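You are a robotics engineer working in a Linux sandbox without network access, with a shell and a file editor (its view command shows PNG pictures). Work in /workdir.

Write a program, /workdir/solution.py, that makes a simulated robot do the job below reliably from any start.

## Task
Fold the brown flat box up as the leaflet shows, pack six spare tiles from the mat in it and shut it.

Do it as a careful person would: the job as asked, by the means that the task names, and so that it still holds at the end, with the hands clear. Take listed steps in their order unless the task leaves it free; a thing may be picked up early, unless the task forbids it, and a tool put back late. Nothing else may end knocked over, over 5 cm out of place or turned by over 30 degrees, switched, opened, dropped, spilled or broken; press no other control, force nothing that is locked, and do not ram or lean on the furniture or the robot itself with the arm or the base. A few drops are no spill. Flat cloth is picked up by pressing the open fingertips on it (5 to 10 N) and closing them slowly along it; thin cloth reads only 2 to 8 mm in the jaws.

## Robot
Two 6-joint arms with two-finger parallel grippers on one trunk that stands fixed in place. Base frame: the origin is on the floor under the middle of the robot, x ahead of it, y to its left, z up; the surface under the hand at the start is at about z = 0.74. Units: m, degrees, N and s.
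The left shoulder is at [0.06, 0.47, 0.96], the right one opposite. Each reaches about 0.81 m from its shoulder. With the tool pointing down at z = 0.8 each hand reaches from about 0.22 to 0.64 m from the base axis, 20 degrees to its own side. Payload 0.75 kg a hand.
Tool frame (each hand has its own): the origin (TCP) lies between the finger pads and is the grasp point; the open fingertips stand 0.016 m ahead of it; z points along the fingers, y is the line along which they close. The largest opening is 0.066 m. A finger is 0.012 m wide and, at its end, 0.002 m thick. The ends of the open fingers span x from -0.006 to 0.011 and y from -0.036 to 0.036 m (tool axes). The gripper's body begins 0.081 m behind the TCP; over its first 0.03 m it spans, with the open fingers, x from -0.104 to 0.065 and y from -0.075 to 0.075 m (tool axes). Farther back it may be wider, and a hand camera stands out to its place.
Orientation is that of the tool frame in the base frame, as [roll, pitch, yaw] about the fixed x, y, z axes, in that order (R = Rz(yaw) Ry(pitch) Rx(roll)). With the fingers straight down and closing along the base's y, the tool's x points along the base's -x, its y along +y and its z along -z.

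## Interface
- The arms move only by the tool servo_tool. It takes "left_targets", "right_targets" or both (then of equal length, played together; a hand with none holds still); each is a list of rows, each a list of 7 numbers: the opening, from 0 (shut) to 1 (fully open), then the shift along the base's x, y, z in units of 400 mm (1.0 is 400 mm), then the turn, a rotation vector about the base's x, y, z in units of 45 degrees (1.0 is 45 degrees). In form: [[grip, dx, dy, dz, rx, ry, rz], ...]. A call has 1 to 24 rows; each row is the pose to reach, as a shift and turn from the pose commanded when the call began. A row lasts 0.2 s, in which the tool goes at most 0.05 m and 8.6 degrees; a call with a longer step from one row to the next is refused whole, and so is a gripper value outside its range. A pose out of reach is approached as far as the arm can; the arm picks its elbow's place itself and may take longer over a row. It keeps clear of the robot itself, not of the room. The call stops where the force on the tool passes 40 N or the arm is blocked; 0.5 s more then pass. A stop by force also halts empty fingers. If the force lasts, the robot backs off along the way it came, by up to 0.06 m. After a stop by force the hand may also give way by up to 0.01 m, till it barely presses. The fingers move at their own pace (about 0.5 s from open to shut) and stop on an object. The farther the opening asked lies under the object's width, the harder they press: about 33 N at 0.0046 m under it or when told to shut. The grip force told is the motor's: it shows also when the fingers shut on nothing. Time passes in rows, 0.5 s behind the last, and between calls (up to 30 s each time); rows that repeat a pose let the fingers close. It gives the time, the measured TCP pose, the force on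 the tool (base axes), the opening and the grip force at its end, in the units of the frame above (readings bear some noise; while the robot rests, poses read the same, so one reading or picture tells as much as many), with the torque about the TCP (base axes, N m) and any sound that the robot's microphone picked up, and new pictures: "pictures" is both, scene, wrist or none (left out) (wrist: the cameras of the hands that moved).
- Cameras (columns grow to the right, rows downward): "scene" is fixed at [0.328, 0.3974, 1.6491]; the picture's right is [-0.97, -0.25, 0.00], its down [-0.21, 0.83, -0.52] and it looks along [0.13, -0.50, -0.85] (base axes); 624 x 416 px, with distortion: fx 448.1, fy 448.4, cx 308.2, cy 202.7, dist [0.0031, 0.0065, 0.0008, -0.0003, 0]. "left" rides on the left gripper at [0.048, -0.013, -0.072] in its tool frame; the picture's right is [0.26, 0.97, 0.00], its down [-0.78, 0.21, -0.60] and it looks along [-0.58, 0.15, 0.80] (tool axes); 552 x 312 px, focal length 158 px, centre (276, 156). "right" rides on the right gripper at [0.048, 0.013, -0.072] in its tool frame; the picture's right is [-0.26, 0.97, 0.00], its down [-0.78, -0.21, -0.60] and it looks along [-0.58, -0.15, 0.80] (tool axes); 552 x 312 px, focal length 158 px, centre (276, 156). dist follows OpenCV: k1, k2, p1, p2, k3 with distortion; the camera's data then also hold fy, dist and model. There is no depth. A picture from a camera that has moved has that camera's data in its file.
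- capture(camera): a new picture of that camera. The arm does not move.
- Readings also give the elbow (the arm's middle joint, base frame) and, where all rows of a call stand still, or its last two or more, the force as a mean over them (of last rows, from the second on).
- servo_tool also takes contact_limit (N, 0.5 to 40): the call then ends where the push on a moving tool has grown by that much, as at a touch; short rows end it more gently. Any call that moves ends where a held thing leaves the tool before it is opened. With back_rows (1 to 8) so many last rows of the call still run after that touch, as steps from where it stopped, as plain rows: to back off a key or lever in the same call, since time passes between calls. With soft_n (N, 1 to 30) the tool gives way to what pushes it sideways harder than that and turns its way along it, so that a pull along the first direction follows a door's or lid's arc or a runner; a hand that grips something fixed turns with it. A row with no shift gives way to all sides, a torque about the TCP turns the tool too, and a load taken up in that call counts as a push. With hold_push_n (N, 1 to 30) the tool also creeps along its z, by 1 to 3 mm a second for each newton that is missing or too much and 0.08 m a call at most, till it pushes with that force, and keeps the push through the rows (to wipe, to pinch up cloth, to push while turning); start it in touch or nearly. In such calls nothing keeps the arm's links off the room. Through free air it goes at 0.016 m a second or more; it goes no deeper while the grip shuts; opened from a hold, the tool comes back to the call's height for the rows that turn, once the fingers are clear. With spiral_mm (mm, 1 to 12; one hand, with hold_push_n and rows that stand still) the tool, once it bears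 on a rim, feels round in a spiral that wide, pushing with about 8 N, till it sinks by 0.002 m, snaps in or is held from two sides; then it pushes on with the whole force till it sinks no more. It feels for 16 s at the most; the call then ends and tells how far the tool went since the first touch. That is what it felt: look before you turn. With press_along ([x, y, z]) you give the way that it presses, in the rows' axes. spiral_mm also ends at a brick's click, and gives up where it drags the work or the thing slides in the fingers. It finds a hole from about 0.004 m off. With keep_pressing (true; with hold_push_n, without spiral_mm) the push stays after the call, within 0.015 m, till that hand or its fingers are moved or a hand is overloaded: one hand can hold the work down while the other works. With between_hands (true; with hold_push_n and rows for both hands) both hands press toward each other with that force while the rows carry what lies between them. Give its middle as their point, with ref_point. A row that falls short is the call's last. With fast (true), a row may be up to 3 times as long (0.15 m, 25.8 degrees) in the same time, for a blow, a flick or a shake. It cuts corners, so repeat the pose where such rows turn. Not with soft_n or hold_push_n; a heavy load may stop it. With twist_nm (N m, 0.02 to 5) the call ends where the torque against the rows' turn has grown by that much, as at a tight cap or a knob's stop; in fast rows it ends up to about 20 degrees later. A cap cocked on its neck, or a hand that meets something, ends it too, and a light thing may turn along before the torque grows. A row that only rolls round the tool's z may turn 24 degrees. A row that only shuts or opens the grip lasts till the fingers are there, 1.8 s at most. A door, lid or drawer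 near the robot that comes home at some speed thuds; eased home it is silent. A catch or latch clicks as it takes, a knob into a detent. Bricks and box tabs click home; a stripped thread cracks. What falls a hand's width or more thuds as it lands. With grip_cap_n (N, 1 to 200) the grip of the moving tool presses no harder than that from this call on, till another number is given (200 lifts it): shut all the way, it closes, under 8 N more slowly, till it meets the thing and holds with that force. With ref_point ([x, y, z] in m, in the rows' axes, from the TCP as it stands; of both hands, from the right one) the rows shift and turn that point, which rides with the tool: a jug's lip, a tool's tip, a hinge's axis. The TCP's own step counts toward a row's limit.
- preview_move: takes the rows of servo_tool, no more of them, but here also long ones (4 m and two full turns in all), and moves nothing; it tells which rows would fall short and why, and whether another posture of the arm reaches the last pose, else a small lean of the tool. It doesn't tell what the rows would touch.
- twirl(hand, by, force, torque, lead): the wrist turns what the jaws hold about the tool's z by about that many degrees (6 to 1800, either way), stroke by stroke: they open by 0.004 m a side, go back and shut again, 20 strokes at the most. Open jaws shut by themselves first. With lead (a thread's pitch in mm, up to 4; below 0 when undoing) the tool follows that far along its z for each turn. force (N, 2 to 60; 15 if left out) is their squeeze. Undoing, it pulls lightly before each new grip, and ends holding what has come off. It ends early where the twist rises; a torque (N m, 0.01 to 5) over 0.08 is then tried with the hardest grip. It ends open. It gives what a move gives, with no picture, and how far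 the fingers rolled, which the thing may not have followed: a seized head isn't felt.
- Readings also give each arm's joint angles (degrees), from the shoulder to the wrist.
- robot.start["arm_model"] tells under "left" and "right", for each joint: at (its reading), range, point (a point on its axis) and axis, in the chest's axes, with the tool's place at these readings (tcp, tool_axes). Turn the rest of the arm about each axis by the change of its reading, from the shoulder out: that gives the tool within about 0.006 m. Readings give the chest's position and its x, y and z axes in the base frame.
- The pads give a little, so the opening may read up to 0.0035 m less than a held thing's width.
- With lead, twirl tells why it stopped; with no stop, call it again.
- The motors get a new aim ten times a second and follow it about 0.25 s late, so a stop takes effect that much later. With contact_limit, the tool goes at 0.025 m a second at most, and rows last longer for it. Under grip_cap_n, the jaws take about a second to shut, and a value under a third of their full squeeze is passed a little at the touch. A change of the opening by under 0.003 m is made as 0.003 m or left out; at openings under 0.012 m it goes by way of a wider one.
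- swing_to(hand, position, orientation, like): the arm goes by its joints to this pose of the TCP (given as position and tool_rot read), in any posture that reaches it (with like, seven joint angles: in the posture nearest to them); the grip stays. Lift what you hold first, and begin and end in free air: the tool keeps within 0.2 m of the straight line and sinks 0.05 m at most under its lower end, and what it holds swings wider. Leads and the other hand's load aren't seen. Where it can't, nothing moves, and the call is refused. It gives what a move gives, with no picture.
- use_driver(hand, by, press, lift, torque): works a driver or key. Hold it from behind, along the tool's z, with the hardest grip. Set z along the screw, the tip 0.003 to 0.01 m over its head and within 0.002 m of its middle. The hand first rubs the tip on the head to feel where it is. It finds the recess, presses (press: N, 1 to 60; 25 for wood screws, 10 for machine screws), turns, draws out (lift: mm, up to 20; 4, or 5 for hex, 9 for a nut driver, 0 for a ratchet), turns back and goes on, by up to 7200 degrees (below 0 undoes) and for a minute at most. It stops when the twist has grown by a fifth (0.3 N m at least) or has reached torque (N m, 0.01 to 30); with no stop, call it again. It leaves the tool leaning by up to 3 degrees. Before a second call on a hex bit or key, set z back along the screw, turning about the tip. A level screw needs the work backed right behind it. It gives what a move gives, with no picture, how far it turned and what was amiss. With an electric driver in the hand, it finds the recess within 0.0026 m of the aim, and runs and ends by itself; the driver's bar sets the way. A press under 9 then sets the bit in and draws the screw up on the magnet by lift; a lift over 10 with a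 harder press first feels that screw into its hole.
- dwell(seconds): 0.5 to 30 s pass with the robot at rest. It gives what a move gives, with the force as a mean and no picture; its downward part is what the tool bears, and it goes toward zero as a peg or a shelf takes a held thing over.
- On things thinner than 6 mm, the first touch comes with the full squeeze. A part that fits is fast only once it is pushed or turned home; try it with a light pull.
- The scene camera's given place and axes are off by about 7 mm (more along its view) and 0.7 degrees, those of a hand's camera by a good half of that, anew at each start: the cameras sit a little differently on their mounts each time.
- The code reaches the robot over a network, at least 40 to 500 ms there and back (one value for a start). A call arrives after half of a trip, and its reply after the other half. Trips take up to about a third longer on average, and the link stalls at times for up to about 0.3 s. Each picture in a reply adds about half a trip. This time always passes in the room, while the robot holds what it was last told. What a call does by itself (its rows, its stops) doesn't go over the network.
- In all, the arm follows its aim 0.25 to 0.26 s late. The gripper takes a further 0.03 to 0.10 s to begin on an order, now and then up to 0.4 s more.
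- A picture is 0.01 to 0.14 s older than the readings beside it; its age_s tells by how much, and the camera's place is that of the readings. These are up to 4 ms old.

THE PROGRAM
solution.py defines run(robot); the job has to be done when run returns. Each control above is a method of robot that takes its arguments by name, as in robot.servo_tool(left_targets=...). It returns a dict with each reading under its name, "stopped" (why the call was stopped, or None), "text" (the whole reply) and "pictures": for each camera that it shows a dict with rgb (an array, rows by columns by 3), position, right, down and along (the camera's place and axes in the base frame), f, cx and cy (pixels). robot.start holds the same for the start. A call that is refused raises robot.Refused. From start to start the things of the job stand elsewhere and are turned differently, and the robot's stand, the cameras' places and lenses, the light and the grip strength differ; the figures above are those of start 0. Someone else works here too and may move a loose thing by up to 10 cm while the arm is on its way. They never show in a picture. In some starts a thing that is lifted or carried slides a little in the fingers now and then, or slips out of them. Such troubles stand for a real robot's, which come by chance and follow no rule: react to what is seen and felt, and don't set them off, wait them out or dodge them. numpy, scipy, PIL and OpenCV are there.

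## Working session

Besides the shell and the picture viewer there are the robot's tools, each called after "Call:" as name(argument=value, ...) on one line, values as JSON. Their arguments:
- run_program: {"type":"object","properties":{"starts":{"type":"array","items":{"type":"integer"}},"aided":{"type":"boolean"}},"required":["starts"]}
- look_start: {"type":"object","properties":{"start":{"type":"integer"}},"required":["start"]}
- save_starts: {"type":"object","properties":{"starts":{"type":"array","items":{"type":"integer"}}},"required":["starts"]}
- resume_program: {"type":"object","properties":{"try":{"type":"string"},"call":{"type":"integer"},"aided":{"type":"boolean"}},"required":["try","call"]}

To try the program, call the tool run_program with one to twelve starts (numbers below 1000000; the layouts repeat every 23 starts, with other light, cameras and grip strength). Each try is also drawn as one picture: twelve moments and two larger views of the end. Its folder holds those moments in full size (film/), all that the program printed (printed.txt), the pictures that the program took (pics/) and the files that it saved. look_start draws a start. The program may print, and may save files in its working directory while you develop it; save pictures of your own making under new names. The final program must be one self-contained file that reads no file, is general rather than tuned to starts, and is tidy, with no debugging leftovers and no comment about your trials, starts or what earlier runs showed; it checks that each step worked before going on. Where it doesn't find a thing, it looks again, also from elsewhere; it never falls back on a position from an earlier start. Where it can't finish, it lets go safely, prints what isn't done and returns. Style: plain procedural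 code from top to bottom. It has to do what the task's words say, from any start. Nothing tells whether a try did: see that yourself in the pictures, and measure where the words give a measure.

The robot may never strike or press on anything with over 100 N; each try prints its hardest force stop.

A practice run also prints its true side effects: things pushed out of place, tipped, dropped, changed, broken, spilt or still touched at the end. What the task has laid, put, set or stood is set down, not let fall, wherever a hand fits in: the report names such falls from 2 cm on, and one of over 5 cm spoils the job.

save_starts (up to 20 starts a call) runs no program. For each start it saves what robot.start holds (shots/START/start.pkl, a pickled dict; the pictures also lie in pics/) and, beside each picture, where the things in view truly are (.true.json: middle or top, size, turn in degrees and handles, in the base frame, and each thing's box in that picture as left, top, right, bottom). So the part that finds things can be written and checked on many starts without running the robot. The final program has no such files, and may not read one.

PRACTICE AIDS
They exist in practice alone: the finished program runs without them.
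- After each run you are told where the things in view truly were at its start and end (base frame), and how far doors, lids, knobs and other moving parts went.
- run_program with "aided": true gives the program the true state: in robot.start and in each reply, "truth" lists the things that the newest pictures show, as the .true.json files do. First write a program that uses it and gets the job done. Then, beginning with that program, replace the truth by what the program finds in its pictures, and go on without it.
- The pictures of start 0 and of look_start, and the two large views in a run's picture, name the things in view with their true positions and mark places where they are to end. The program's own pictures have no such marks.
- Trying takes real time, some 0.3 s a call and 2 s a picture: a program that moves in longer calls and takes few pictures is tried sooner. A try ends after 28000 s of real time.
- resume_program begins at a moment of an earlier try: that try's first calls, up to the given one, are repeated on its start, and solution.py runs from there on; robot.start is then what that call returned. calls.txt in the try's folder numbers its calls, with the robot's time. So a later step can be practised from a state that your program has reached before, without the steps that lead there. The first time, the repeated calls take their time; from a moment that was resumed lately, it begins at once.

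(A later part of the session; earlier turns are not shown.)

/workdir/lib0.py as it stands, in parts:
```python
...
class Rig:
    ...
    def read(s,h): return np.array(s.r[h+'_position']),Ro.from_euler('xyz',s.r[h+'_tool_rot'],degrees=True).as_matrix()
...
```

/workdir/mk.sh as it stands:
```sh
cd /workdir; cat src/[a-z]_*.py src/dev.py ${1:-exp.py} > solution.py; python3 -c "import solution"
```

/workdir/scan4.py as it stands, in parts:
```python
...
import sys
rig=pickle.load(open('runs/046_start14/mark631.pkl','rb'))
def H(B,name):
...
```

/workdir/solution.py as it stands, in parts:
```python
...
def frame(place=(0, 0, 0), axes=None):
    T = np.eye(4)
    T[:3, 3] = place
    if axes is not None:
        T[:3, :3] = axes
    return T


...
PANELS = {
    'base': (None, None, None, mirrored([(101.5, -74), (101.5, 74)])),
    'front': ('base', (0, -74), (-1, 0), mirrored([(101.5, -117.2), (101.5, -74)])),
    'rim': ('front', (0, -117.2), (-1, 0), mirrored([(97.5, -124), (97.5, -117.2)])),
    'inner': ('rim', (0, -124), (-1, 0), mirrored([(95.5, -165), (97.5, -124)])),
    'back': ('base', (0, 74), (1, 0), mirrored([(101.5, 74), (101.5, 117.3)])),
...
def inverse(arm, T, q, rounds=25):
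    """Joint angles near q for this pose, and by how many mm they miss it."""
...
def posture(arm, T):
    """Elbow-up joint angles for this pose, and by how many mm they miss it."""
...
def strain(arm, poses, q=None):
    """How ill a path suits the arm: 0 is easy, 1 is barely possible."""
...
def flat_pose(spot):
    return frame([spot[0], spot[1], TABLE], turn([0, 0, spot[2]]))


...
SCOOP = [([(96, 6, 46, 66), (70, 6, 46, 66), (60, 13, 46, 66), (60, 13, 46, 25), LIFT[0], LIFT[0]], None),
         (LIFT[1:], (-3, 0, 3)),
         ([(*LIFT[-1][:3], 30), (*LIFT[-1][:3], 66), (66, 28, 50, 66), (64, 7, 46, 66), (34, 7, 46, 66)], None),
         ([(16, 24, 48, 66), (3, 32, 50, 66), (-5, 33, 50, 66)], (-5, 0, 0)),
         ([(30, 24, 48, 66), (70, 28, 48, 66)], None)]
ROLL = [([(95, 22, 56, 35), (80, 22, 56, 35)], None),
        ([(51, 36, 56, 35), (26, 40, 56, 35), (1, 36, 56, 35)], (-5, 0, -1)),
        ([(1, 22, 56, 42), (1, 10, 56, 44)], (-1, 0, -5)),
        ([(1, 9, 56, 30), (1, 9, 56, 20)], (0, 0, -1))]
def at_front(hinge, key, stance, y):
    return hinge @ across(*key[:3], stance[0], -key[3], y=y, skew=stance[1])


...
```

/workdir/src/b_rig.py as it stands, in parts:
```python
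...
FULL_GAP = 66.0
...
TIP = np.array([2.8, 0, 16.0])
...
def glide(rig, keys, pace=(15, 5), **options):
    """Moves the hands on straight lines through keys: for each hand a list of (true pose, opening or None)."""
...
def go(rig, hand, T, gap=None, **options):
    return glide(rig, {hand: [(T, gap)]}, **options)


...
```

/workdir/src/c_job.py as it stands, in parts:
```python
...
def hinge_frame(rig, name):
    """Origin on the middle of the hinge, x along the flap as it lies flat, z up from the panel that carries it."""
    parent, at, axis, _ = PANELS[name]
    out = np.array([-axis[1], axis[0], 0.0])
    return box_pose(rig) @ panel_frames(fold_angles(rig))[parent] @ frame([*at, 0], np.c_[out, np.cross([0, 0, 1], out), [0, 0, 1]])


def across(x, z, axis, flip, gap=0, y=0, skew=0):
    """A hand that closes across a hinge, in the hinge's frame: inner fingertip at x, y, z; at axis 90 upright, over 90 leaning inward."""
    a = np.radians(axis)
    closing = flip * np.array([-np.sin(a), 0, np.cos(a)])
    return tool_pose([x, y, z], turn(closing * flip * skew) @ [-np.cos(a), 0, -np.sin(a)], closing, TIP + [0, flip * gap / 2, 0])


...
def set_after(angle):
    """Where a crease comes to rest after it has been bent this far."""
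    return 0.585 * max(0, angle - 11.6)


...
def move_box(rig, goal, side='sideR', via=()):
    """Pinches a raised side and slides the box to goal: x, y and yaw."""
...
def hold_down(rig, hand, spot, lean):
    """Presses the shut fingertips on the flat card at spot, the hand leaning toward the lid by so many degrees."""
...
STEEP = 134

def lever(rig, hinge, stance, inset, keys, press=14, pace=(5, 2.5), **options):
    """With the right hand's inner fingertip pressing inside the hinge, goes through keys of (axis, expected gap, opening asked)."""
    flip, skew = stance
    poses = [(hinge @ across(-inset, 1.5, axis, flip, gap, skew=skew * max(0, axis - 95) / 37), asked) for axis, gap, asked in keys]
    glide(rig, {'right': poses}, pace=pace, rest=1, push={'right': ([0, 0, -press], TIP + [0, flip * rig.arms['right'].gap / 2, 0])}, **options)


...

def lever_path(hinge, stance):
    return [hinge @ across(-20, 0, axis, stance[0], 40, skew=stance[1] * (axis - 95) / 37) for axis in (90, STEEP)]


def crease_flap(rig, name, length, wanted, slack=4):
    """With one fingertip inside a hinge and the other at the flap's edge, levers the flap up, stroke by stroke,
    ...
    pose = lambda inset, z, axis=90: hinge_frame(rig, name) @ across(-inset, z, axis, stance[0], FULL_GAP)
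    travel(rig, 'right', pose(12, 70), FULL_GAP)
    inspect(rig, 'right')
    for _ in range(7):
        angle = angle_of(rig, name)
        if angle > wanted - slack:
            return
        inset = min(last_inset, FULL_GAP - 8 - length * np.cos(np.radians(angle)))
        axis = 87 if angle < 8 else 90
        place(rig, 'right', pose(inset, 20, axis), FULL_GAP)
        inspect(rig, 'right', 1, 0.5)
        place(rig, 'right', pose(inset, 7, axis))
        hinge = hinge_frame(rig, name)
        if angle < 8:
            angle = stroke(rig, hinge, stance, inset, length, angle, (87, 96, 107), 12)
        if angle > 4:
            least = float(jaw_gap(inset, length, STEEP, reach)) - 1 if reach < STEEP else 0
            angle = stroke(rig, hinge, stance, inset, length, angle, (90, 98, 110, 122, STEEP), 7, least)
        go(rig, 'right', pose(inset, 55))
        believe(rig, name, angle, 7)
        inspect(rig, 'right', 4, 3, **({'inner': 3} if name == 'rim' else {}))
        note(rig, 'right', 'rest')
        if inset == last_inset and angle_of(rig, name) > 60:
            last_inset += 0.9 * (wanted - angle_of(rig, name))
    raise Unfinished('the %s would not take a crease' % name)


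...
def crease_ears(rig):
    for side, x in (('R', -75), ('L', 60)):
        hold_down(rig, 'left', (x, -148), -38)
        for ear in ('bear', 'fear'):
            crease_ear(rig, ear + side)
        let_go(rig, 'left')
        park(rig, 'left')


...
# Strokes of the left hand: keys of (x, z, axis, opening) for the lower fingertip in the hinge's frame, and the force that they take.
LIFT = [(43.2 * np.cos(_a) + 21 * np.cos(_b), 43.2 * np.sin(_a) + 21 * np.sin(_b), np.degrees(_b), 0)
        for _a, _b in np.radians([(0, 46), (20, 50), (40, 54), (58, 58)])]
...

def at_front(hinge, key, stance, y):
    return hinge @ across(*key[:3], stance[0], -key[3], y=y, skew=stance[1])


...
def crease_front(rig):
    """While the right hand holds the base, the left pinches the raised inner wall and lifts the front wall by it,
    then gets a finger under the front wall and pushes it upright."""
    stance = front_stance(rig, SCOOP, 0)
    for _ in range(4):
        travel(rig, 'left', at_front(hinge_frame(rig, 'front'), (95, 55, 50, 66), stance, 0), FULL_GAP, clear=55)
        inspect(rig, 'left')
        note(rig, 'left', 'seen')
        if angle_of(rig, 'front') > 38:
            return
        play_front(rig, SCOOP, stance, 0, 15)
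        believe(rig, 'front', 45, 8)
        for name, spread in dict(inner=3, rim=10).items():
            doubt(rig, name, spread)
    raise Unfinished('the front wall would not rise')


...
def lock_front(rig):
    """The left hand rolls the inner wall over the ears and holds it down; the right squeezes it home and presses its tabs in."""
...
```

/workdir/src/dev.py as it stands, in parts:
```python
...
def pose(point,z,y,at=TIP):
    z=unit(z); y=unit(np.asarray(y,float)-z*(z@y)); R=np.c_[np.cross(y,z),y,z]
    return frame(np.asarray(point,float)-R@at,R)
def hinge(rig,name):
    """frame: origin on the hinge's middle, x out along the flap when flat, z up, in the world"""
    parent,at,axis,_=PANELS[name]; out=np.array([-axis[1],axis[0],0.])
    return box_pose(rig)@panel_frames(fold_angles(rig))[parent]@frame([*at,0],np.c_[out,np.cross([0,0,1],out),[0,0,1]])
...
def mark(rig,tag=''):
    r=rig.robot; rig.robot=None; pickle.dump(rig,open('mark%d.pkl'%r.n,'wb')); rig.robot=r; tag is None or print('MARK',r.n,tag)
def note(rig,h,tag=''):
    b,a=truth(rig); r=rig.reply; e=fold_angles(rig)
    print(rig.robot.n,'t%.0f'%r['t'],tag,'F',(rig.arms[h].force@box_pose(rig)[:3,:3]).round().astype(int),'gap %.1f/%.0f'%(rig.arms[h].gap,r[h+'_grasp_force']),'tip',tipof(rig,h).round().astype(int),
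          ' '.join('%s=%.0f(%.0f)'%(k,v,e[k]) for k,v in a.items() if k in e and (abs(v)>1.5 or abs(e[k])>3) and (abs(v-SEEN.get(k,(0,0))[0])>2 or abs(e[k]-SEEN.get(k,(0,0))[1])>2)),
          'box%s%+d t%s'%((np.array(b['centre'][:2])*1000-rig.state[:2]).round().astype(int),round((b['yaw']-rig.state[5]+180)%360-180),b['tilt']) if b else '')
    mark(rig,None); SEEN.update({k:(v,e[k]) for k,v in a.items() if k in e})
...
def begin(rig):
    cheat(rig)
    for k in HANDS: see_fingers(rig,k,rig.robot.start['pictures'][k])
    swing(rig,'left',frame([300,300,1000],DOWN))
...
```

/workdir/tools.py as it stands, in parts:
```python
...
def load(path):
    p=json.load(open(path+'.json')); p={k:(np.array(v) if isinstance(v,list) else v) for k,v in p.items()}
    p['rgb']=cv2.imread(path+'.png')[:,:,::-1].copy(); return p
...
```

```bash
cd /workdir; cat > scan5.py <<'E'
from solution import *
rig=pickle.load(open('runs/046_start14/mark631.pkl','rb'))
def H(B,name):
    parent, at, axis, _ = PANELS[name]; out = np.array([-axis[1], axis[0], 0.0])
    return B @ frame([*at, 1.5], np.c_[out, np.cross([0, 0, 1], out), [0, 0, 1]])
R,L=rig.arms['right'],rig.arms['left']
def best(arm,opts,path):
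    v=[(strain(arm,path(o)),i) for i,o in enumerate(opts)]; m=min(v); P=path(opts[m[1]]); q=posture(arm,P[0])[0]; Q=[]
    for T in P: q=inverse(arm,T,q)[0]; Q.append(q)
    Q=np.array(Q)
    return '%.2f%s el%d..%d p%d..%d'%(min(m[0],9.99),str(opts[m[1]]).replace(' ',''),Q[:,2].min(),Q[:,2].max(),Q[:,4].min(),Q[:,4].max())
st=[(f,s) for s in (0,12,-12) for f in (-1,1)]
for yaw in (207,215,223,230):
  for c in ((400,-210),(380,-195),(380,-215)):
    B=flat_pose((*c,yaw)); o=[]
    o.append('scoop '+best(L,st,lambda s:[at_front(H(B,'front'),k,s,0) for ks,_ in SCOOP for k in ks[-1:]]))
    for ax in (50,56):
        o.append('roll%d '%ax+best(L,st,lambda s:[at_front(H(B,'front'),(k[0],k[1],ax,k[3]),s,-50) for ks,_ in ROLL for k in ks[-1:]]))
    print(c,yaw,' | '.join(o))
E
python3 scan5.py
```

```text
(400, -210) 207 scoop 0.68(-1,0) el46..86 p2..32 | roll50 0.65(1,0) el53..85 p10..27 | roll56 1.27(1,0) el41..79 p20..39
(380, -195) 207 scoop 1.53(-1,-12) el56..91 p14..31 | roll50 0.42(1,0) el64..92 p6..21 | roll56 0.53(1,0) el55..86 p16..33
(380, -215) 207 scoop 1.39(-1,-12) el46..86 p14..34 | roll50 0.57(1,0) el56..87 p9..25 | roll56 0.91(1,0) el45..81 p19..38
(400, -210) 215 scoop 1.42(1,0) el44..84 p10..34 | roll50 0.56(-1,0) el56..87 p10..25 | roll56 0.86(-1,0) el46..81 p20..37
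(380, -195) 215 scoop 1.91(1,0) el56..90 p10..30 | roll50 0.51(1,12) el61..90 p23..31 | roll56 0.46(-1,0) el58..88 p16..32
(380, -215) 215 scoop 1.91(1,0) el46..85 p11..34 | roll50 0.50(-1,0) el59..88 p10..25 | roll56 0.70(1,-12) el50..83 p19..35
(400, -210) 223 scoop 1.54(1,0) el38..79 p19..40 | roll50 0.48(-1,-12) el61..89 p6..21 | roll56 0.63(-1,-12) el52..84 p16..33
(380, -195) 223 scoop 2.87(1,0) el52..86 p19..35 | roll50 0.35(1,-12) el70..96 p2..17 | roll56 0.41(-1,-12) el63..91 p12..27
(380, -215) 223 scoop 2.19(1,-12) el49..85 p4..29 | roll50 0.44(-1,-12) el63..91 p5..20 | roll56 0.55(-1,-12) el55..85 p15..31
(400, -210) 230 scoop 1.85(1,-12) el45..81 p11..31 | roll50 0.54(1,-12) el62..89 p8..21 | roll56 0.56(-1,-12) el55..84 p15..31
(380, -195) 230 scoop 1.89(-1,-12) el58..88 p-27..-11 | roll50 0.81(1,-12) el71..95 p7..16 | roll56 0.38(-1,-12) el65..91 p12..26
(380, -215) 230 scoop 2.01(1,-12) el47..81 p12..31 | roll50 0.58(1,-12) el64..90 p9..20 | roll56 0.50(-1,-12) el57..85 p15..30
```

```bash
cd /workdir; python3 - <<'E'
s=open('src/c_job.py').read()
a=s.index('LIFT = ['); b=s.index('def at_front')
s=s[:a]+'''LIFT = [(43.2 * np.cos(_a) + 22 * np.cos(_b), 43.2 * np.sin(_a) + 22 * np.sin(_b), np.degrees(_b), 0)
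        for _a, _b in np.radians([(0, 54), (20, 57), (40, 60), (58, 62)])]
SCOOP = [([(84, 9, 56, 66), (62, 10, 55, 66), (58, 16, 54, 60), (57, 17, 54, 25), LIFT[0], LIFT[0]], None),
         (LIFT[1:], (-3, 0, 3)),
         ([(*LIFT[-1][:3], 30), (*LIFT[-1][:3], 66), (62, 30, 56, 66), (58, 7, 54, 66), (34, 7, 53, 66)], None),
         ([(16, 24, 53, 66), (3, 32, 53, 66), (-5, 33, 53, 66)], (-5, 0, 0)),
         ([(30, 24, 54, 66), (66, 28, 56, 66)], None)]
ROLL = [([(90, 22, 57, 35), (78, 22, 56, 35)], None),
        ([(51, 36, 55, 35), (26, 40, 54, 35), (1, 36, 54, 35)], (-5, 0, -1)),
        ([(1, 22, 54, 42), (1, 10, 54, 44)], (-1, 0, -5)),
        ([(1, 9, 54, 30), (1, 9, 54, 20)], (0, 0, -1))]


'''+s[b:]
s=s.replace("(95, 55, 50, 66)","(85, 55, 58, 66)")
open('src/c_job.py','w').write(s)
s=open('scan5.py').read()
s=s.replace("for ks,_ in SCOOP for k in ks[-1:]","for ks,_ in SCOOP for k in ks").replace("(50,56)","(54,)").replace("(207,215,223,230)","(200,207,214,221)").replace("((400,-210),(380,-195),(380,-215))","((400,-210),(400,-195),(385,-205),(370,-210))")
open('scan5.py','w').write(s)
E
sh mk.sh; python3 scan5.py
```

```text
(400, -210) 200 scoop 1.02(-1,12) el40..78 p17..49 | roll54 1.21(-1,12) el43..79 p17..35
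(400, -195) 200 scoop 0.58(-1,12) el49..83 p15..45 | roll54 0.68(-1,12) el51..83 p15..31
(385, -205) 200 scoop 0.63(-1,12) el47..82 p16..46 | roll54 0.71(-1,12) el50..83 p15..32
(370, -210) 200 scoop 0.59(1,0) el47..82 p15..46 | roll54 0.66(-1,12) el52..84 p16..32
(400, -210) 207 scoop 1.01(-1,0) el39..78 p16..50 | roll54 0.92(1,0) el46..80 p17..35
(400, -195) 207 scoop 0.58(-1,0) el48..83 p14..46 | roll54 0.60(1,0) el53..84 p15..32
(385, -205) 207 scoop 0.62(-1,0) el47..82 p14..46 | roll54 0.61(1,0) el52..84 p15..32
(370, -210) 207 scoop 0.59(-1,0) el48..82 p14..46 | roll54 0.57(1,0) el54..85 p14..31
(400, -210) 214 scoop 0.99(1,-12) el40..78 p17..48 | roll54 0.72(-1,0) el49..82 p16..33
(400, -195) 214 scoop 0.58(1,-12) el48..83 p15..45 | roll54 0.52(-1,0) el56..86 p14..30
(385, -205) 214 scoop 0.61(1,-12) el47..82 p15..45 | roll54 0.53(-1,0) el55..86 p15..30
(370, -210) 214 scoop 0.58(-1,-12) el49..83 p14..44 | roll54 0.50(-1,0) el57..87 p15..30
(400, -210) 221 scoop 0.89(-1,-12) el41..78 p14..46 | roll54 0.59(1,-12) el54..85 p14..30
(400, -195) 221 scoop 0.55(-1,-12) el50..83 p12..42 | roll54 0.46(1,-12) el60..89 p12..27
(385, -205) 221 scoop 0.58(-1,-12) el49..82 p12..43 | roll54 0.46(1,-12) el60..88 p12..27
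(370, -210) 221 scoop 0.56(-1,-12) el50..82 p12..42 | roll54 0.44(-1,-12) el61..89 p11..26
```

```bash
cd /workdir; python3 - <<'E'
import json,numpy as np
for s in range(23):
    T={}
    for c in ('scene','left','right'):
        for t in json.load(open('shots/%d/pics/000_%s.true.json'%(s,c)))['things']: T.setdefault(t['name'],t)
    b,m=T.get('brown flat box'),T.get('mat')
    print(s,b and ([round(v*1000) for v in b['centre'][:2]],round(b['yaw']%360)),'mat',m and ([round(v*1000) for v in m['centre'][:2]],round(m['yaw']%180),m['size']))
E
python3 - <<'E'
s=open('/workdir/src/c_job.py').read()
s=s.replace("('L', 60)","('L', 45)")
open('/workdir/src/c_job.py','w').write(s)
E
cat > exp.py <<'E'
def experiment(rig):
    begin(rig)
    crease_flap(rig,'sideR',43.5,88)
    move_box(rig,(392,-205,209))
    crease_flap(rig,'sideL',43.5,88); mark(rig,'sides')
    crease_ears(rig); mark(rig,'ears')
    crease_flap(rig,'rim',47.8,46,10); mark(rig,'rim')
    hold_down(rig,'right',(0,30),31)
    crease_front(rig); mark(rig,'front')
    lock_front(rig)
E
sh mk.sh
```

```text
0 ([436, -271], 171) mat ([448, 131], 169, [0.17, 0.26, 0.008])
1 ([419, -244], 141) mat ([423, 122], 5, [0.17, 0.26, 0.008])
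2 ([391, -255], 252) mat ([414, 111], 148, [0.17, 0.26, 0.008])
3 ([390, -268], 182) mat ([382, 115], 142, [0.17, 0.26, 0.008])
4 ([347, -269], 299) mat ([395, 141], 131, [0.17, 0.26, 0.008])
5 ([325, -78], 303) mat None
6 ([364, -171], 168) mat ([382, 170], 172, [0.17, 0.26, 0.008])
7 ([306, -36], 252) mat None
8 ([433, -313], 218) mat ([407, 101], 14, [0.17, 0.26, 0.008])
9 ([426, -254], 145) mat ([412, 132], 133, [0.17, 0.26, 0.008])
10 ([470, -132], 179) mat ([414, 195], 20, [0.17, 0.26, 0.008])
11 ([465, -266], 237) mat ([386, 130], 146, [0.17, 0.26, 0.008])
12 ([406, -203], 230) mat ([414, 125], 96, [0.17, 0.26, 0.008])
13 ([328, -102], 298) mat None
14 ([416, -170], 185) mat ([411, 218], 168, [0.17, 0.26, 0.008])
15 ([339, -96], 244) mat ([420, 206], 175, [0.17, 0.26, 0.008])
16 ([344, -164], 274) mat None
17 ([373, -130], 265) mat ([463, 188], 135, [0.17, 0.26, 0.008])
18 ([379, -144], 264) mat ([372, 246], 3, [0.17, 0.26, 0.008])
19 ([405, -42], 199) mat ([397, 247], 102, [0.17, 0.26, 0.008])
20 ([332, -88], 176) mat ([396, 245], 112, [0.17, 0.26, 0.008])
21 ([443, -140], 166) mat ([452, 179], 84, [0.17, 0.26, 0.008])
22 ([405, -144], 140) mat ([425, 193], 2, [0.17, 0.26, 0.008])
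```

Call:
run_program(starts=[12], aided=true)

```text
start 12: the program ran to its end; ended at 532 s after 254 calls; force stops 2, the hardest at 40 N; side effects: tile box inner is still touched; picture: runs/053_start12/film.png
truly, at the start (base frame, m): brown flat box middle [0.406, -0.203, 0.741], turned -130.0 degrees; spare tile middle [0.325, 0.159, 0.757], turned -80.0 degrees; brown flat box inside top [0.408, -0.204, 0.743], turned -130.0 degrees; spare tile middle [0.494, 0.175, 0.757], turned -87.0 degrees; spare tile middle [0.333, 0.075, 0.757], turned -90.0 degrees; spare tile middle [0.418, 0.083, 0.757], turned -77.0 degrees; spare tile middle [0.41, 0.167, 0.757], turned -82.0 degrees; spare tile middle [0.502, 0.092, 0.757], turned -89.0 degrees; brown flat box front wall middle [0.333, -0.141, 0.741], turned to -0.0 degrees (shut 90.0, open 0.0); mat middle [0.414, 0.125, 0.744], turned -84.0 degrees; brown flat box wall top middle [0.314, -0.125, 0.741], turned to -0.0 degrees (shut 90.0, open 0.0); brown flat box inner wall middle [0.295, -0.11, 0.741], turned to 0.0 degrees (shut 90.0, open 0.0); brown flat box right front ear middle [0.252, -0.234, 0.741], turned to -0.0 degrees (shut 90.0, open 0.0); brown flat box left front ear middle [0.41, -0.046, 0.741], turned to -0.0 degrees (shut 90.0, open 0.0); brown flat box right side middle [0.327, -0.297, 0.741], turned to 0.0 degrees (shut 90.0, open 0.0); brown flat box left side middle [0.485, -0.109, 0.741], turned to 0.0 degrees (shut 90.0, open 0.0)
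truly, at the end (base frame, m): brown flat box middle [0.354, -0.226, 0.742], turned -149.0 degrees; spare tile middle [0.325, 0.159, 0.757], turned -80.0 degrees; brown flat box inside top [0.355, -0.227, 0.743], turned -149.0 degrees; spare tile middle [0.494, 0.175, 0.757], turned -87.0 degrees; spare tile middle [0.333, 0.075, 0.757], turned -90.0 degrees; spare tile middle [0.418, 0.083, 0.757], turned -77.0 degrees; spare tile middle [0.41, 0.167, 0.757], turned -82.0 degrees; spare tile middle [0.502, 0.092, 0.757], turned -89.0 degrees; brown flat box left front ear middle [0.394, -0.088, 0.763], turned to -1.6 degrees (shut 90.0, open 0.0); brown flat box right front ear middle [0.214, -0.195, 0.764], turned to -2.0 degrees (shut 90.0, open 0.0); brown flat box inner wall middle [0.28, -0.101, 0.742], turned to 0.4 degrees (shut 90.0, open 0.0); brown flat box wall top middle [0.292, -0.122, 0.742], turned to 0.2 degrees (shut 90.0, open 0.0); brown flat box right side middle [0.264, -0.279, 0.764], turned to 82.4 degrees (shut 90.0, open 0.0); brown flat box front wall middle [0.305, -0.143, 0.742], turned to -0.8 degrees (shut 90.0, open 0.0); brown flat box right back ear middle [0.322, -0.329, 0.766], turned to 84.7 degrees (shut 90.0, open 0.0); brown flat box left side middle [0.444, -0.172, 0.763], turned to 82.4 degrees (shut 90.0, open 0.0)
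truly, parts that move: brown flat box front wall turns from 90 (shut) to 0 (open) degrees: -0 at the start, -0.9 to 0.4 on the way, -0.8 at the end; brown flat box wall top turns from 90 (shut) to 0 (open) degrees: -0 at the start, -0.1 to 0.2 on the way, 0.2 at the end; brown flat box inner wall turns from 90 (shut) to 0 (open) degrees: 0 at the start, 0 to 0.5 on the way, 0.4 at the end; brown flat box right front ear turns from 90 (shut) to 0 (open) degrees: -0 at the start, -16.4 to -0 on the way, -2 at the end; brown flat box left front ear turns from 90 (shut) to 0 (open) degrees: -0 at the start, -14 to 0.3 on the way, -1.6 at the end; brown flat box right side turns from 90 (shut) to 0 (open) degrees: 0 at the start, 0 to 142.2 on the way, 82.4 at the end; brown flat box left side turns from 90 (shut) to 0 (open) degrees: 0 at the start, 0 to 141.4 on the way, 82.4 at the end; brown flat box right back ear turns from 90 (shut) to 0 (open) degrees: 0 at the start, -16.4 to 160.1 on the way, 84.7 at the end
1 (row 1: the arm would meet the robot's body; short by 0.014 m and 0.0 degrees)
  call 233 right hand out of reach, approached as far as the arm can: row 1 (row 1: the arm would meet the robot's body; short by 0.013 m and 0.0 degrees)
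  call 234 right hand out of reach, approached as far as the arm can: row 1 (row 1: the arm would meet the robot's body; short by 0.013 m and 0.0 degrees)
  call 235 right hand out of reach, approached as far as the arm can: row 1 (row 1: the arm would meet the robot's body; short by 0.014 m and 0.0 degrees)
235 t495 pinched F [-1 -1  0] gap 45.0/0 tip [ 101 -111   76]  box[ 1 -1]+1 t0
  call 236 right hand out of reach, approached as far as the arm can: row 2 (row 2: the arm would meet the robot's body; short by 0.011 m and 3.0 degrees)
236 t497 rolled F [ 0 -1  2] gap 17.7/0 tip [  98 -111   72]  box[ 1 -1]+1 t0
   FIX 240 fearR -2 90
240 t507 rest F [ 1  1 -3] gap 50.1/0 tip [ 64 -74  76]  box[ 0 -1]+1 t0
  call 242 right hand out of reach, approached as far as the arm can: row 1 (row 1: the arm would meet the robot's body; short by 0.014 m and 2.0 degrees)
  call 243 right hand out of reach, approached as far as the arm can: row 1 (row 1: the arm would meet the robot's body; short by 0.005 m and 1.0 degrees)
  call 244 right hand out of reach, approached as far as the arm can: row 1 (row 1: the arm would meet the robot's body; short by 0.007 m and 1.0 degrees)
  call 246 right hand out of reach, approached as far as the arm can: row 1 (row 1: the arm would meet the robot's body; short by 0.013 m and 0.0 degrees)
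  call 247 right hand out of reach, approached as far as the arm can: row 1 (row 1: the arm would meet the robot's body; short by 0.013 m and 0.0 degrees)
  call 248 right hand out of reach, approached as far as the arm can: row 1 (row 1: the arm would meet the robot's body; short by 0.012 m and 0.0 degrees)
  call 249 right hand out of reach, approached as far as the arm can: row 1 (row 1: the arm would meet the robot's body; short by 0.014 m and 0.0 degrees)
249 t519 pinched F [-1 -1 -1] gap 45.0/0 tip [ 102 -109   74]  box[ 1 -1]+1 t0
  call 250 right hand out of reach, approached as far as the arm can: row 2 (row 2: the arm would meet the robot's body; short by 0.008 m and 3.0 degrees)
250 t521 rolled F [ 0 -1  1] gap 11.4/0 tip [  98 -109   69]  box[ 1 -1]+1 t0
   FIX 254 fearR -2 90
254 t531 rest F [ 0  0 -3] gap 50.1/0 tip [ 63 -74  76]  box[0 0]+1 t0
UNFINISHED an ear would not take a crease
MARK 254 end
```

```bash
cd /workdir; grep -v "out of reach" runs/053*/printed.txt | cut -c1-200 | head -130
```

```text
14 t26 shut F [ 6 -1 26] gap 54.6/10 tip [117   0   2]  box[-3 -1]+0 t0
15 t28 lean F [ 7 -2 21] gap 54.0/10 tip [117   0   6] sideR=12(0) box[-3 -1]+0 t0
16 t30 lean F [-4  0 12] gap 30.6/0 tip [108  -1   8]  box[-5 -3]+0 t0
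19 t42 shut F [-4  0 20] gap 23.1/4 tip [106  -1   3]  box[-3 -1]+0 t0
20 t44 lean F [ 3 -2 19] gap 0.0/16 tip [99 -1  3]  box[-5 -3]+0 t0
   FIX 23 sideR 0 49
23 t49 rest F [-2  0 -2] gap 65.7/0 tip [128   0  56]  box[-2 -1]+1 t0
32 t65 shut F [ 6 -1 28] gap 52.8/9 tip [118   0   2]  box[-2 -1]+0 t0
33 t67 lean F [ 8 -1 19] gap 52.2/10 tip [117   0   6] sideR=12(1) box[-2 -1]+0 t0
34 t69 lean F [-1  0 10] gap 30.6/0 tip [109  -1   8]  box[-4 -2]+0 t0
37 t80 shut F [-6  0 18] gap 0.6/3 tip [106  -1   3]  box[-10  -8]+0 t0
38 t82 lean F [15 -3 29] gap 0.0/0 tip [95  0  3]  box[-4 -2]+0 t0
   FIX 41 sideR 0 48
41 t87 rest F [-3  1 -2] gap 65.7/0 tip [127   0  56]  box[-2 -1]+0 t0
46 t98 shut F [ 6 -1 23] gap 54.3/10 tip [118   0   1]  box[-2 -1]+0 t0
47 t100 lean F [ 9 -1 23] gap 53.7/10 tip [117  -1   5] sideR=12(1) box[-2 -1]+0 t0
48 t102 lean F [11  0 25] gap 52.5/10 tip [114  -1  11] sideR=26(1) box[-2 -1]+0 t0
51 t112 shut F [ 8  0 26] gap 54.0/8 tip [117  -1   3] sideR=8(1) box[-2 -1]+0 t0
52 t114 lean F [ 7 -1 21] gap 53.4/7 tip [117  -1   7] sideR=17(1) box[-2 -1]+0 t0
53 t117 lean F [12 -2 25] gap 51.9/8 tip [114  -1  12] sideR=33(1) box[-2 -1]+0 t0
54 t119 lean F [12 -1 25] gap 49.5/7 tip [110  -1  17] sideR=49(1) box[-2 -1]+0 t0
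55 t122 lean F [10 -1 22] gap 45.9/5 tip [105  -1  20] sideR=61(1) box[0 2]+0 t0
  call 56 stopped in row 2 (right hand): the force on the tool passed its limit at 40 N (the readings are from after the stop); the commanded pose is now the measured one
58 t126 rest F [-3  1 -1] gap 65.7/0 tip [123   1  63] sideR=30(31) box[-2 -1]+0 t0
64 t138 shut F [ 3 -2 23] gap 50.1/6 tip [110  -1   3] sideR=36(32) box[-2 -1]+0 t0
65 t140 lean F [ 5 -3 21] gap 44.4/5 tip [107  -1   6] sideR=55(32) box[-2 -1]+0 t0
66 t142 lean F [-1  1 16] gap 27.6/3 tip [99 -1  8] sideR=90(32) box[-2 -1]+0 t0
67 t145 lean F [ 7 -1 19] gap 3.6/5 tip [95 -1  5] sideR=123(32) box[0 1]+0 t0
68 t147 lean F [17 -1 31] gap 2.4/8 tip [85  0  5] sideR=135(32) box[ 2 12]+3 t0
  call 69 stopped in row 2 (right hand): the force on the tool passed its limit at 40 N (the readings are from after the stop); the commanded pose is now the measured one
   FIX 71 sideR 72 80
71 t151 rest F [-4  1 -1] gap 65.7/0 tip [123  -3  65] sideR=72(72) box[0 4]-1 t0
78 t165 shut F [-2 -1 19] gap 29.7/5 tip [89 -1  3] sideR=86(73) box[-2  0]-1 t0
79 t167 lean F [12 -2 26] gap 27.6/4 tip [88 -1  5] sideR=102(73) box[-2  0]-1 t0
80 t169 lean F [11 -3 23] gap 21.0/7 tip [83 -1  7] sideR=135(73) box[-2  0]-1 t0
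81 t172 lean F [15 -3 27] gap 18.3/4 tip [79 -1  9] sideR=138(73) fearR=-7(0) bearR=-7(0) box[-1  1]-1 t0
82 t174 lean F [12 -2 21] gap 15.3/7 tip [75  0  9] sideR=142(73) fearR=-16(0) bearR=-16(0) box[2 4]-1 t0
85 t180 rest F [-4  1 -2] gap 66.0/0 tip [104   1  57] sideR=82(85) bearR=-2(0) fearR=-2(0) box[-1  2]-1 t0
95 t201 moved F [ 2  0 -2] gap 61.5/0 tip [103   1  70]  box[-2  0]-1 t0
107 t225 shut F [-4  0 19] gap 51.6/10 tip [-118    1    2]  box[-4  0]+0 t0
108 t226 lean F [-12   0  19] gap 50.4/10 tip [-114    1    6] sideL=11(0) box[-8 -2]+0 t0
109 t229 lean F [ 2  0 24] gap 34.8/0 tip [-103    0    9] sideL=2(0) box[-10  -2]-1 t0
112 t239 shut F [-1 -1 21] gap 50.7/6 tip [-109    0    3]  box[-11  -4]+0 t0
113 t242 lean F [ 7  1 27] gap 38.1/4 tip [-104    0    5]  box[-10  -3]+0 t0
114 t244 lean F [ 5  0 17] gap 5.1/0 tip [-94  -1   5]  box[-5  1]+0 t0
115 t246 lean F [-10  -2  15] gap 0.0/14 tip [-87  -1   5]  box[-9 -1]-1 t0
   FIX 118 sideL 4 28
118 t253 rest F [ 1  0 -2] gap 66.0/0 tip [-128    0   53] sideL=4(4) box[-7  0]+0 t0
125 t266 shut F [-7  0 23] gap 49.2/9 tip [-118    0    3]  box[-6 -2]+0 t0
126 t268 lean F [-13  -2  20] gap 48.3/9 tip [-112    0    7] sideL=14(4) box[-9 -4]+0 t0
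127 t270 lean F [-13  -1  19] gap 47.4/10 tip [-109    0   11] sideL=27(4) box[-11  -4]-1 t0
130 t280 shut F [ 4  0 23] gap 48.3/7 tip [-109    0    3] sideL=8(4) box[-12  -6]+0 t0
131 t282 lean F [-5 -1 23] gap 47.7/5 tip [-108   -1    7] sideL=17(4) box[-12  -6]+0 t0
132 t285 lean F [-8 -2 21] gap 46.8/4 tip [-106   -1   12] sideL=31(4) box[-12  -6]+0 t0
133 t287 lean F [-3 -1 25] gap 45.3/4 tip [-103   -2   17] sideL=45(4) box[-12  -6]+0 t0
134 t290 lean F [-5 -2 17] gap 39.9/5 tip [-105   -2   20] sideL=52(4) box[-12  -6]+0 t0
   FIX 137 sideL 23 31
137 t295 rest F [ 2  0 -2] gap 65.7/0 tip [-130   -2   54] sideL=23(23) box[-8 -1]+0 t0
143 t308 shut F [-2  0 26] gap 53.7/6 tip [-112   -1    4]  box[-6  0]+0 t0
144 t310 lean F [-8 -1 19] gap 52.2/7 tip [-110   -1    8] sideL=36(25) box[-6  0]+0 t0
145 t312 lean F [-10  -2  19] gap 48.0/6 tip [-106   -1   13] sideL=55(25) box[-6  0]+0 t0
146 t315 lean F [-11  -1  18] gap 42.0/4 tip [-102   -1   17] sideL=73(25) box[-7  0]+0 t0
147 t318 lean F [-4 -2 14] gap 2.1/21 tip [-93  -1   8] sideL=132(25) box[-7 -1]+0 t0
   FIX 151 sideL 70 95
   FIX box 151
151 t327 rest F [ 1  0 -2] gap 65.7/0 tip [-130    3   52] sideL=70(70) box[0 0]+0 t0
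159 t342 shut F [ 4  1 26] gap 36.3/4 tip [-87   1   3] sideL=82(72) box[0 2]+0 t0
160 t344 lean F [-6  1 18] gap 33.3/7 tip [-86   1   6] sideL=103(72) box[0 2]+0 t0
161 t347 lean F [-8  0 18] gap 25.8/7 tip [-82   0   9] sideL=134(72) box[-1  1]+0 t0
162 t349 lean F [-5  0 16] gap 21.3/4 tip [-80   0  11] sideL=138(72) fearL=-6(0) bearL=-6(0) box[-1  1]+0 t0
163 t352 lean F [-7 -1 17] gap 16.8/4 tip [-78  -2  12] sideL=140(72) fearL=-12(0) bearL=-12(0) box[-3  0]+0 t0
166 t358 rest F [ 1 -1 -2] gap 65.7/0 tip [-105    4   56] sideL=81(83) box[-4 -4]+0 t0
171 t370 shut F [ 3  0 28] gap 39.6/5 tip [-82   0   4] sideL=86(83) box[-3 -4]+0 t0
172 t372 lean F [-3 -1 22] gap 38.1/5 tip [-81  -1   6] sideL=100(83) box[-3 -4]+0 t0
173 t374 lean F [ 0  0 21] gap 29.1/5 tip [-75  -1  10] sideL=134(83) box[-3 -4]+0 t0
174 t377 lean F [-4 -1 14] gap 19.2/4 tip [-77  -2  11] sideL=136(83) fearL=-4(0) bearL=-4(0) box[-3 -5]+0 t0
175 t379 lean F [-8  0 15] gap 14.4/6 tip [-74  -2  12] sideL=140(83) fearL=-12(0) bearL=-12(0) box[-6 -6]+0 t0
178 t386 rest F [ 1  0 -2] gap 66.0/0 tip [-107   -2   55] sideL=82(84) box[-5 -4]+0 t0
183 t398 shut F [ 1  0 25] gap 43.8/7 tip [-80   0   2] sideL=90(84) box[-5  1]+0 t0
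184 t400 lean F [-4  0 21] gap 42.6/5 tip [-79   0   6] sideL=101(84) box[-5  1]+0 t0
185 t403 lean F [ 1  0 26] gap 33.3/4 tip [-74  -1  10] sideL=134(84) box[-5  1]+0 t0
186 t405 lean F [-1 -1 16] gap 25.5/5 tip [-73  -2  13] sideL=137(84) fearL=-4(0) bearL=-4(0) box[-5  1]+0 t0
187 t408 lean F [-8 -1 15] gap 19.8/6 tip [-72  -3  13] sideL=141(84) fearL=-14(0) bearL=-14(0) box[-5  0]+0 t0
190 t414 rest F [ 1  1 -2] gap 65.7/0 tip [-98   4  56] sideL=82(84) fearL=-2(0) box[-5 -4]-1 t0
MARK 190 sides
207 t443 pinched F [3 4 0] gap 1.8/33 tip [ 96 112  28] bearR=2(0) sideR=90(83) box[-1  0]+1 t0
209 t451 rolled F [-6 -2  0] gap 1.8/33 tip [86 32 28] bearR=160(0) box[-1  0]+1 t0
212 t457 rest F [ 0  0 -3] gap 49.8/0 tip [63 73 76] bearR=85(85) sideR=82(82) box[-1 -2]+1 t0
221 t471 pinched F [1 1 0] gap 44.7/0 tip [  99 -110   72]  box[ 1 -1]+1 t0
222 t472 rolled F [0 0 2] gap 17.7/0 tip [  97 -110   66]  box[ 1 -1]+1 t0
   FIX 226 fearR -2 90
226 t483 rest F [ 1  0 -3] gap 50.1/0 tip [ 61 -75  77]  box[1 0]+1 t0
235 t495 pinched F [-1 -1  0] gap 45.0/0 tip [ 101 -111   76]  box[ 1 -1]+1 t0
236 t497 rolled F [ 0 -1  2] gap 17.7/0 tip [  98 -111   72]  box[ 1 -1]+1 t0
   FIX 240 fearR -2 90
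240 t507 rest F [ 1  1 -3] gap 50.1/0 tip [ 64 -74  76]  box[ 0 -1]+1 t0
249 t519 pinched F [-1 -1 -1] gap 45.0/0 tip [ 102 -109   74]  box[ 1 -1]+1 t0
250 t521 rolled F [ 0 -1  1] gap 11.4/0 tip [  98 -109   69]  box[ 1 -1]+1 t0
   FIX 254 fearR -2 90
254 t531 rest F [ 0  0 -3] gap 50.1/0 tip [ 63 -74  76]  box[0 0]+1 t0
UNFINISHED an ear would not take a crease
MARK 254 end
```

```bash
cd /workdir
python3 - <<'E'
s=open('src/c_job.py').read()
a=s.index('def lever(rig'); b=s.index('def lever_path')
s=s[:a]+'''def lever(rig, tool, keys, pace=(5, 3), **options):
    """With the right hand's inner fingertip pressing inside the hinge, goes through keys of (axis, expected gap, opening asked)."""
    arm, (flip, skew) = rig.arms['right'], tool.stance
    poses = [(tool.hinge @ across(-tool.inset, 1.5, axis, flip, gap, skew=skew * max(0, axis - 95) / 37), asked) for axis, gap, asked in keys]
    glide(rig, {'right': poses}, pace=pace, rest=1, push={'right': (tool.push, TIP + [0, flip * arm.gap / 2, 0])}, **options)
    felt = arm.force @ tool.hinge[:3, :3]
    tool.push = tool.push + 0.6 * tool.hinge[:3, :3] @ (felt - np.clip(felt, [-8, -8, 17], [8, 8, 24]))


def jaw_gap(inset, length, axis, angle):
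    """The opening at which the jaws hold a flap at this angle."""
    a, b = np.radians(axis), np.radians(angle)
    return np.where(b < a, inset * np.sin(a) + length * np.sin(np.minimum(a - b, np.pi / 2)) + 2, inset * np.sin(b) / np.cos(b - a))


def take_edge(rig, tool, axis, span):
    tool.push = np.array([0, 0, -12.0])
    lever(rig, tool, [(axis, FULL_GAP, FULL_GAP)], grip_cap_n=8)
    lever(rig, tool, [(axis, span, span - 4), (axis, span, span - 10)])
    note(rig, 'right', 'shut')


def leave_edge(rig, tool, axis):
    tool.push = tool.push + [0, 0, 11]
    lever(rig, tool, [(axis, rig.arms['right'].gap, rig.arms['right'].gap), (axis - 4, FULL_GAP, FULL_GAP)], (6, 4))
    go(rig, 'right', tool.hinge @ across(-tool.inset, 7, 92, tool.stance[0], FULL_GAP))


def break_crease(rig, tool, length):
    """Clamps a flat flap by its edge and tips it up past the point where its crease gives."""
    arm = rig.arms['right']
    take_edge(rig, tool, 87, tool.inset + length)
    gap = arm.gap
    lever(rig, tool, [(87, gap - 2, gap - 7)] * 3, grip_cap_n=22)
    note(rig, 'right', 'clamped')
    lever(rig, tool, [(110, arm.gap - 2, gap - 9)])
    note(rig, 'right', 'tipped')
    held = arm.gap > gap - 8.3
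    leave_edge(rig, tool, 110)
    return held


def fold_over(rig, tool, length, angle, reach):
    """Leans the hand and shuts the jaws step by step on a flap's edge. Returns how far the flap went."""
    arm, axis = rig.arms['right'], 90
    least = float(jaw_gap(tool.inset, length, STEEP, reach)) - 1 if reach < STEEP else 0
    take_edge(rig, tool, axis, tool.inset + length * np.cos(np.radians(angle)))
    for _ in range(12):
        axis, gap = min(STEEP, axis + 11), arm.gap
        lever(rig, tool, [(axis, max(0, gap - 4), min(gap - 3, max(least, gap - 11)) if axis < STEEP else max(least, gap - 11))])
        note(rig, 'right', 'lean')
        if arm.gap < 2 or (axis == STEEP and gap - arm.gap < 2):
            break
    reached = 0 if arm.gap < 2 else np.argmin(np.abs(jaw_gap(tool.inset, length, axis, np.arange(170)) - arm.gap))
    leave_edge(rig, tool, axis)
    return reached


'''+s[b:]
a=s.index("        hinge = hinge_frame(rig, name)\n        if angle < 8"); b=s.index("        go(rig, 'right', pose(inset, 55))")
s=s[:a]+'''        tool = SimpleNamespace(hinge=hinge_frame(rig, name), stance=stance, inset=inset)
        if angle < 6 and break_crease(rig, tool, length):
            angle = 9
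        if angle >= 6:
            angle = max(angle, set_after(fold_over(rig, tool, length, angle, reach)))
'''+s[b:]
s=s.replace("axis = 87 if angle < 8 else 90","axis = 87 if angle < 6 else 90")
open('src/c_job.py','w').write(s)
E
cat > exp.py <<'E'
def experiment(rig):
    begin(rig)
    crease_flap(rig,'sideR',43.5,82,5)
    move_box(rig,(412,-210,207))
    crease_flap(rig,'sideL',43.5,82,5); mark(rig,'sides')
    move_box(rig,(412,-210,207))
    crease_ears(rig); mark(rig,'ears')
    crease_flap(rig,'rim',47.8,46,10); mark(rig,'rim')
    move_box(rig,(388,-205,210))
    hold_down(rig,'right',(0,30),31)
    crease_front(rig); mark(rig,'front')
    lock_front(rig)
E
sh mk.sh
```

```text
(no output)
```

Call:
run_program(starts=[12], aided=true)

```text
start 12: the program ran to its end; ended at 712 s after 370 calls; force stops 2, the hardest at 45 N; side effects: none; picture: runs/054_start12/film.png
truly, at the start (base frame, m): brown flat box middle [0.406, -0.203, 0.741], turned -130.0 degrees; spare tile middle [0.325, 0.159, 0.757], turned -80.0 degrees; brown flat box inside top [0.408, -0.204, 0.743], turned -130.0 degrees; spare tile middle [0.494, 0.175, 0.757], turned -87.0 degrees; spare tile middle [0.333, 0.075, 0.757], turned -90.0 degrees; spare tile middle [0.418, 0.083, 0.757], turned -77.0 degrees; spare tile middle [0.41, 0.167, 0.757], turned -82.0 degrees; spare tile middle [0.502, 0.092, 0.757], turned -89.0 degrees; brown flat box front wall middle [0.333, -0.141, 0.741], turned to -0.0 degrees (shut 90.0, open 0.0); mat middle [0.414, 0.125, 0.744], turned -84.0 degrees; brown flat box wall top middle [0.314, -0.125, 0.741], turned to -0.0 degrees (shut 90.0, open 0.0); brown flat box inner wall middle [0.295, -0.11, 0.741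], turned to 0.0 degrees (shut 90.0, open 0.0); brown flat box right front ear middle [0.252, -0.234, 0.741], turned to -0.0 degrees (shut 90.0, open 0.0); brown flat box left front ear middle [0.41, -0.046, 0.741], turned to -0.0 degrees (shut 90.0, open 0.0); brown flat box right side middle [0.327, -0.297, 0.741], turned to 0.0 degrees (shut 90.0, open 0.0); brown flat box left side middle [0.485, -0.109, 0.741], turned to 0.0 degrees (shut 90.0, open 0.0)
truly, at the end (base frame, m): brown flat box middle [0.436, -0.233, 0.742], turned -154.0 degrees; spare tile middle [0.325, 0.159, 0.757], turned -80.0 degrees; brown flat box inside top [0.437, -0.234, 0.743], turned -154.0 degrees; spare tile middle [0.494, 0.175, 0.757], turned -87.0 degrees; spare tile middle [0.333, 0.075, 0.757], turned -90.0 degrees; spare tile middle [0.418, 0.083, 0.757], turned -77.0 degrees; spare tile middle [0.41, 0.167, 0.757], turned -82.0 degrees; spare tile middle [0.502, 0.092, 0.757], turned -89.0 degrees; brown flat box inner wall middle [0.372, -0.103, 0.742], turned to -0.3 degrees (shut 90.0, open 0.0); brown flat box wall top middle [0.383, -0.125, 0.742], turned to 0.4 degrees (shut 90.0, open 0.0); brown flat box front wall middle [0.394, -0.147, 0.742], turned to -0.0 degrees (shut 90.0, open 0.0); brown flat box left front ear middle [0.474, -0.131, 0.767], turned to 81.9 degrees (shut 90.0, open 0.0); brown flat box right front ear middle [0.334, -0.201, 0.767], turned to 83.6 degrees (shut 90.0, open 0.0); brown flat box right side middle [0.342, -0.279, 0.763], turned to 81.5 degrees (shut 90.0, open 0.0); brown flat box left side middle [0.531, -0.187, 0.763], turned to 79.9 degrees (shut 90.0, open 0.0); brown flat box right back ear middle [0.396, -0.334, 0.766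], turned to 83.9 degrees (shut 90.0, open 0.0)
truly, parts that move: brown flat box front wall turns from 90 (shut) to 0 (open) degrees: -0 at the start, -2.4 to 0.4 on the way, -0 at the end; brown flat box wall top turns from 90 (shut) to 0 (open) degrees: -0 at the start, -0.1 to 13.9 on the way, 0.4 at the end; brown flat box inner wall turns from 90 (shut) to 0 (open) degrees: 0 at the start, -0.3 to 13.1 on the way, -0.3 at the end; brown flat box right front ear turns from 90 (shut) to 0 (open) degrees: -0 at the start, -11.2 to 158.2 on the way, 83.6 at the end; brown flat box left front ear turns from 90 (shut) to 0 (open) degrees: -0 at the start, -3.7 to 154.1 on the way, 81.9 at the end; brown flat box right side turns from 90 (shut) to 0 (open) degrees: 0 at the start, 0 to 139.7 on the way, 81.5 at the end; brown flat box left side turns from 90 (shut) to 0 (open) degrees: 0 at the start, 0 to 136.2 on the way, 79.9 at the end; brown flat box right back ear turns from 90 (shut) to 0 (open) degrees: 0 at the start, -11.2 to 159 on the way, 83.9 at the end
-120   13]  box[ 1 -6]+0 t0
305 t590 lean F [ 5  1 24] gap 39.0/0 tip [   2 -121   17]  box[ 1 -6]+0 t0
   FIX 309 rim 0 63
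309 t596 rest F [ 1  1 -2] gap 65.7/0 tip [   4 -145   54] inner=-0(6) box[-4 -2]+0 t0
315 t608 shut F [-6 -3 19] gap 53.1/8 tip [   2 -138    2]  box[-3 -1]+0 t0
316 t611 clamped F [-7 -7 19] gap 49.8/12 tip [   2 -139    2]  box[-3 -2]+0 t0
317 t613 tipped F [-7 -8 17] gap 47.1/9 tip [   4 -135   11] inner=12(3) rim=13(-2) box[-2 -4]+1 t0
321 t621 shut F [-1  2 21] gap 49.5/8 tip [   2 -131    3]  box[ 1 -9]+0 t0
322 t623 lean F [-4 -1 21] gap 42.3/0 tip [   2 -127    7]  box[ 1 -9]+0 t0
323 t624 lean F [-5 -2 20] gap 38.1/0 tip [   2 -124   10]  box[ 1 -9]+0 t0
324 t626 lean F [ 4  3 22] gap 33.9/0 tip [   2 -120   13]  box[ 1 -9]+0 t0
325 t628 lean F [ 5  0 24] gap 39.3/0 tip [   2 -120   17]  box[ 1 -9]+0 t0
   FIX 329 rim 0 62
329 t634 rest F [ 1  1 -2] gap 65.7/0 tip [   0 -147   53] inner=-0(6) box[-2 -3]+0 t0
335 t647 shut F [-8 -2 19] gap 55.5/6 tip [   3 -138    2]  box[-4 -1]+0 t0
336 t649 clamped F [-11  -5  18] gap 51.9/10 tip [   4 -139    2]  box[-4 -2]+0 t0
337 t652 tipped F [-8 -7 17] gap 50.4/10 tip [   4 -136   12] inner=13(3) rim=13(-2) box[-4 -2]+0 t0
341 t659 shut F [ 0  4 17] gap 49.2/6 tip [   1 -131    3]  box[-1 -6]+0 t0
342 t661 lean F [-3 -1 20] gap 42.6/0 tip [   2 -127    7]  box[-1 -6]+0 t0
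343 t663 lean F [-4 -1 19] gap 38.4/0 tip [   2 -124   10]  box[-1 -6]+0 t0
344 t665 lean F [ 3  1 20] gap 34.2/0 tip [   2 -121   13]  box[-1 -6]+0 t0
345 t667 lean F [ 7  0 25] gap 39.3/0 tip [   2 -120   17]  box[-1 -6]+0 t0
   FIX 349 rim 0 63
349 t673 rest F [ 1  0 -2] gap 65.7/0 tip [   0 -144   53] inner=-0(7) box[-4 -2]+0 t0
356 t687 shut F [ 0 -2 22] gap 54.6/8 tip [   3 -137    2]  box[-3 -1]+0 t0
357 t688 clamped F [-6 -4 19] gap 51.0/10 tip [   3 -139    2]  box[-3 -2]+0 t0
358 t691 tipped F [-5 -8 16] gap 48.3/9 tip [   4 -136   12] inner=13(3) rim=14(-2) box[-2 -2]+1 t0
362 t698 shut F [-2  1 21] gap 51.0/6 tip [   1 -132    3]  box[ 2 -7]+0 t0
363 t700 lean F [-3 -1 20] gap 42.6/0 tip [   2 -127    7]  box[ 2 -7]+0 t0
364 t702 lean F [-6 -3 18] gap 38.4/0 tip [   2 -124   10]  box[ 2 -7]+0 t0
365 t704 lean F [ 3  0 20] gap 34.2/0 tip [   2 -121   13]  box[ 2 -7]+0 t0
366 t705 lean F [ 6  0 24] gap 39.3/0 tip [   2 -120   17]  box[ 2 -7]+0 t0
   FIX 370 rim 0 63
370 t711 rest F [ 1  1 -2] gap 65.7/0 tip [   5 -146   53] inner=-0(6) box[-3 -2]+0 t0
UNFINISHED the rim would not take a crease
MARK 370 end
```

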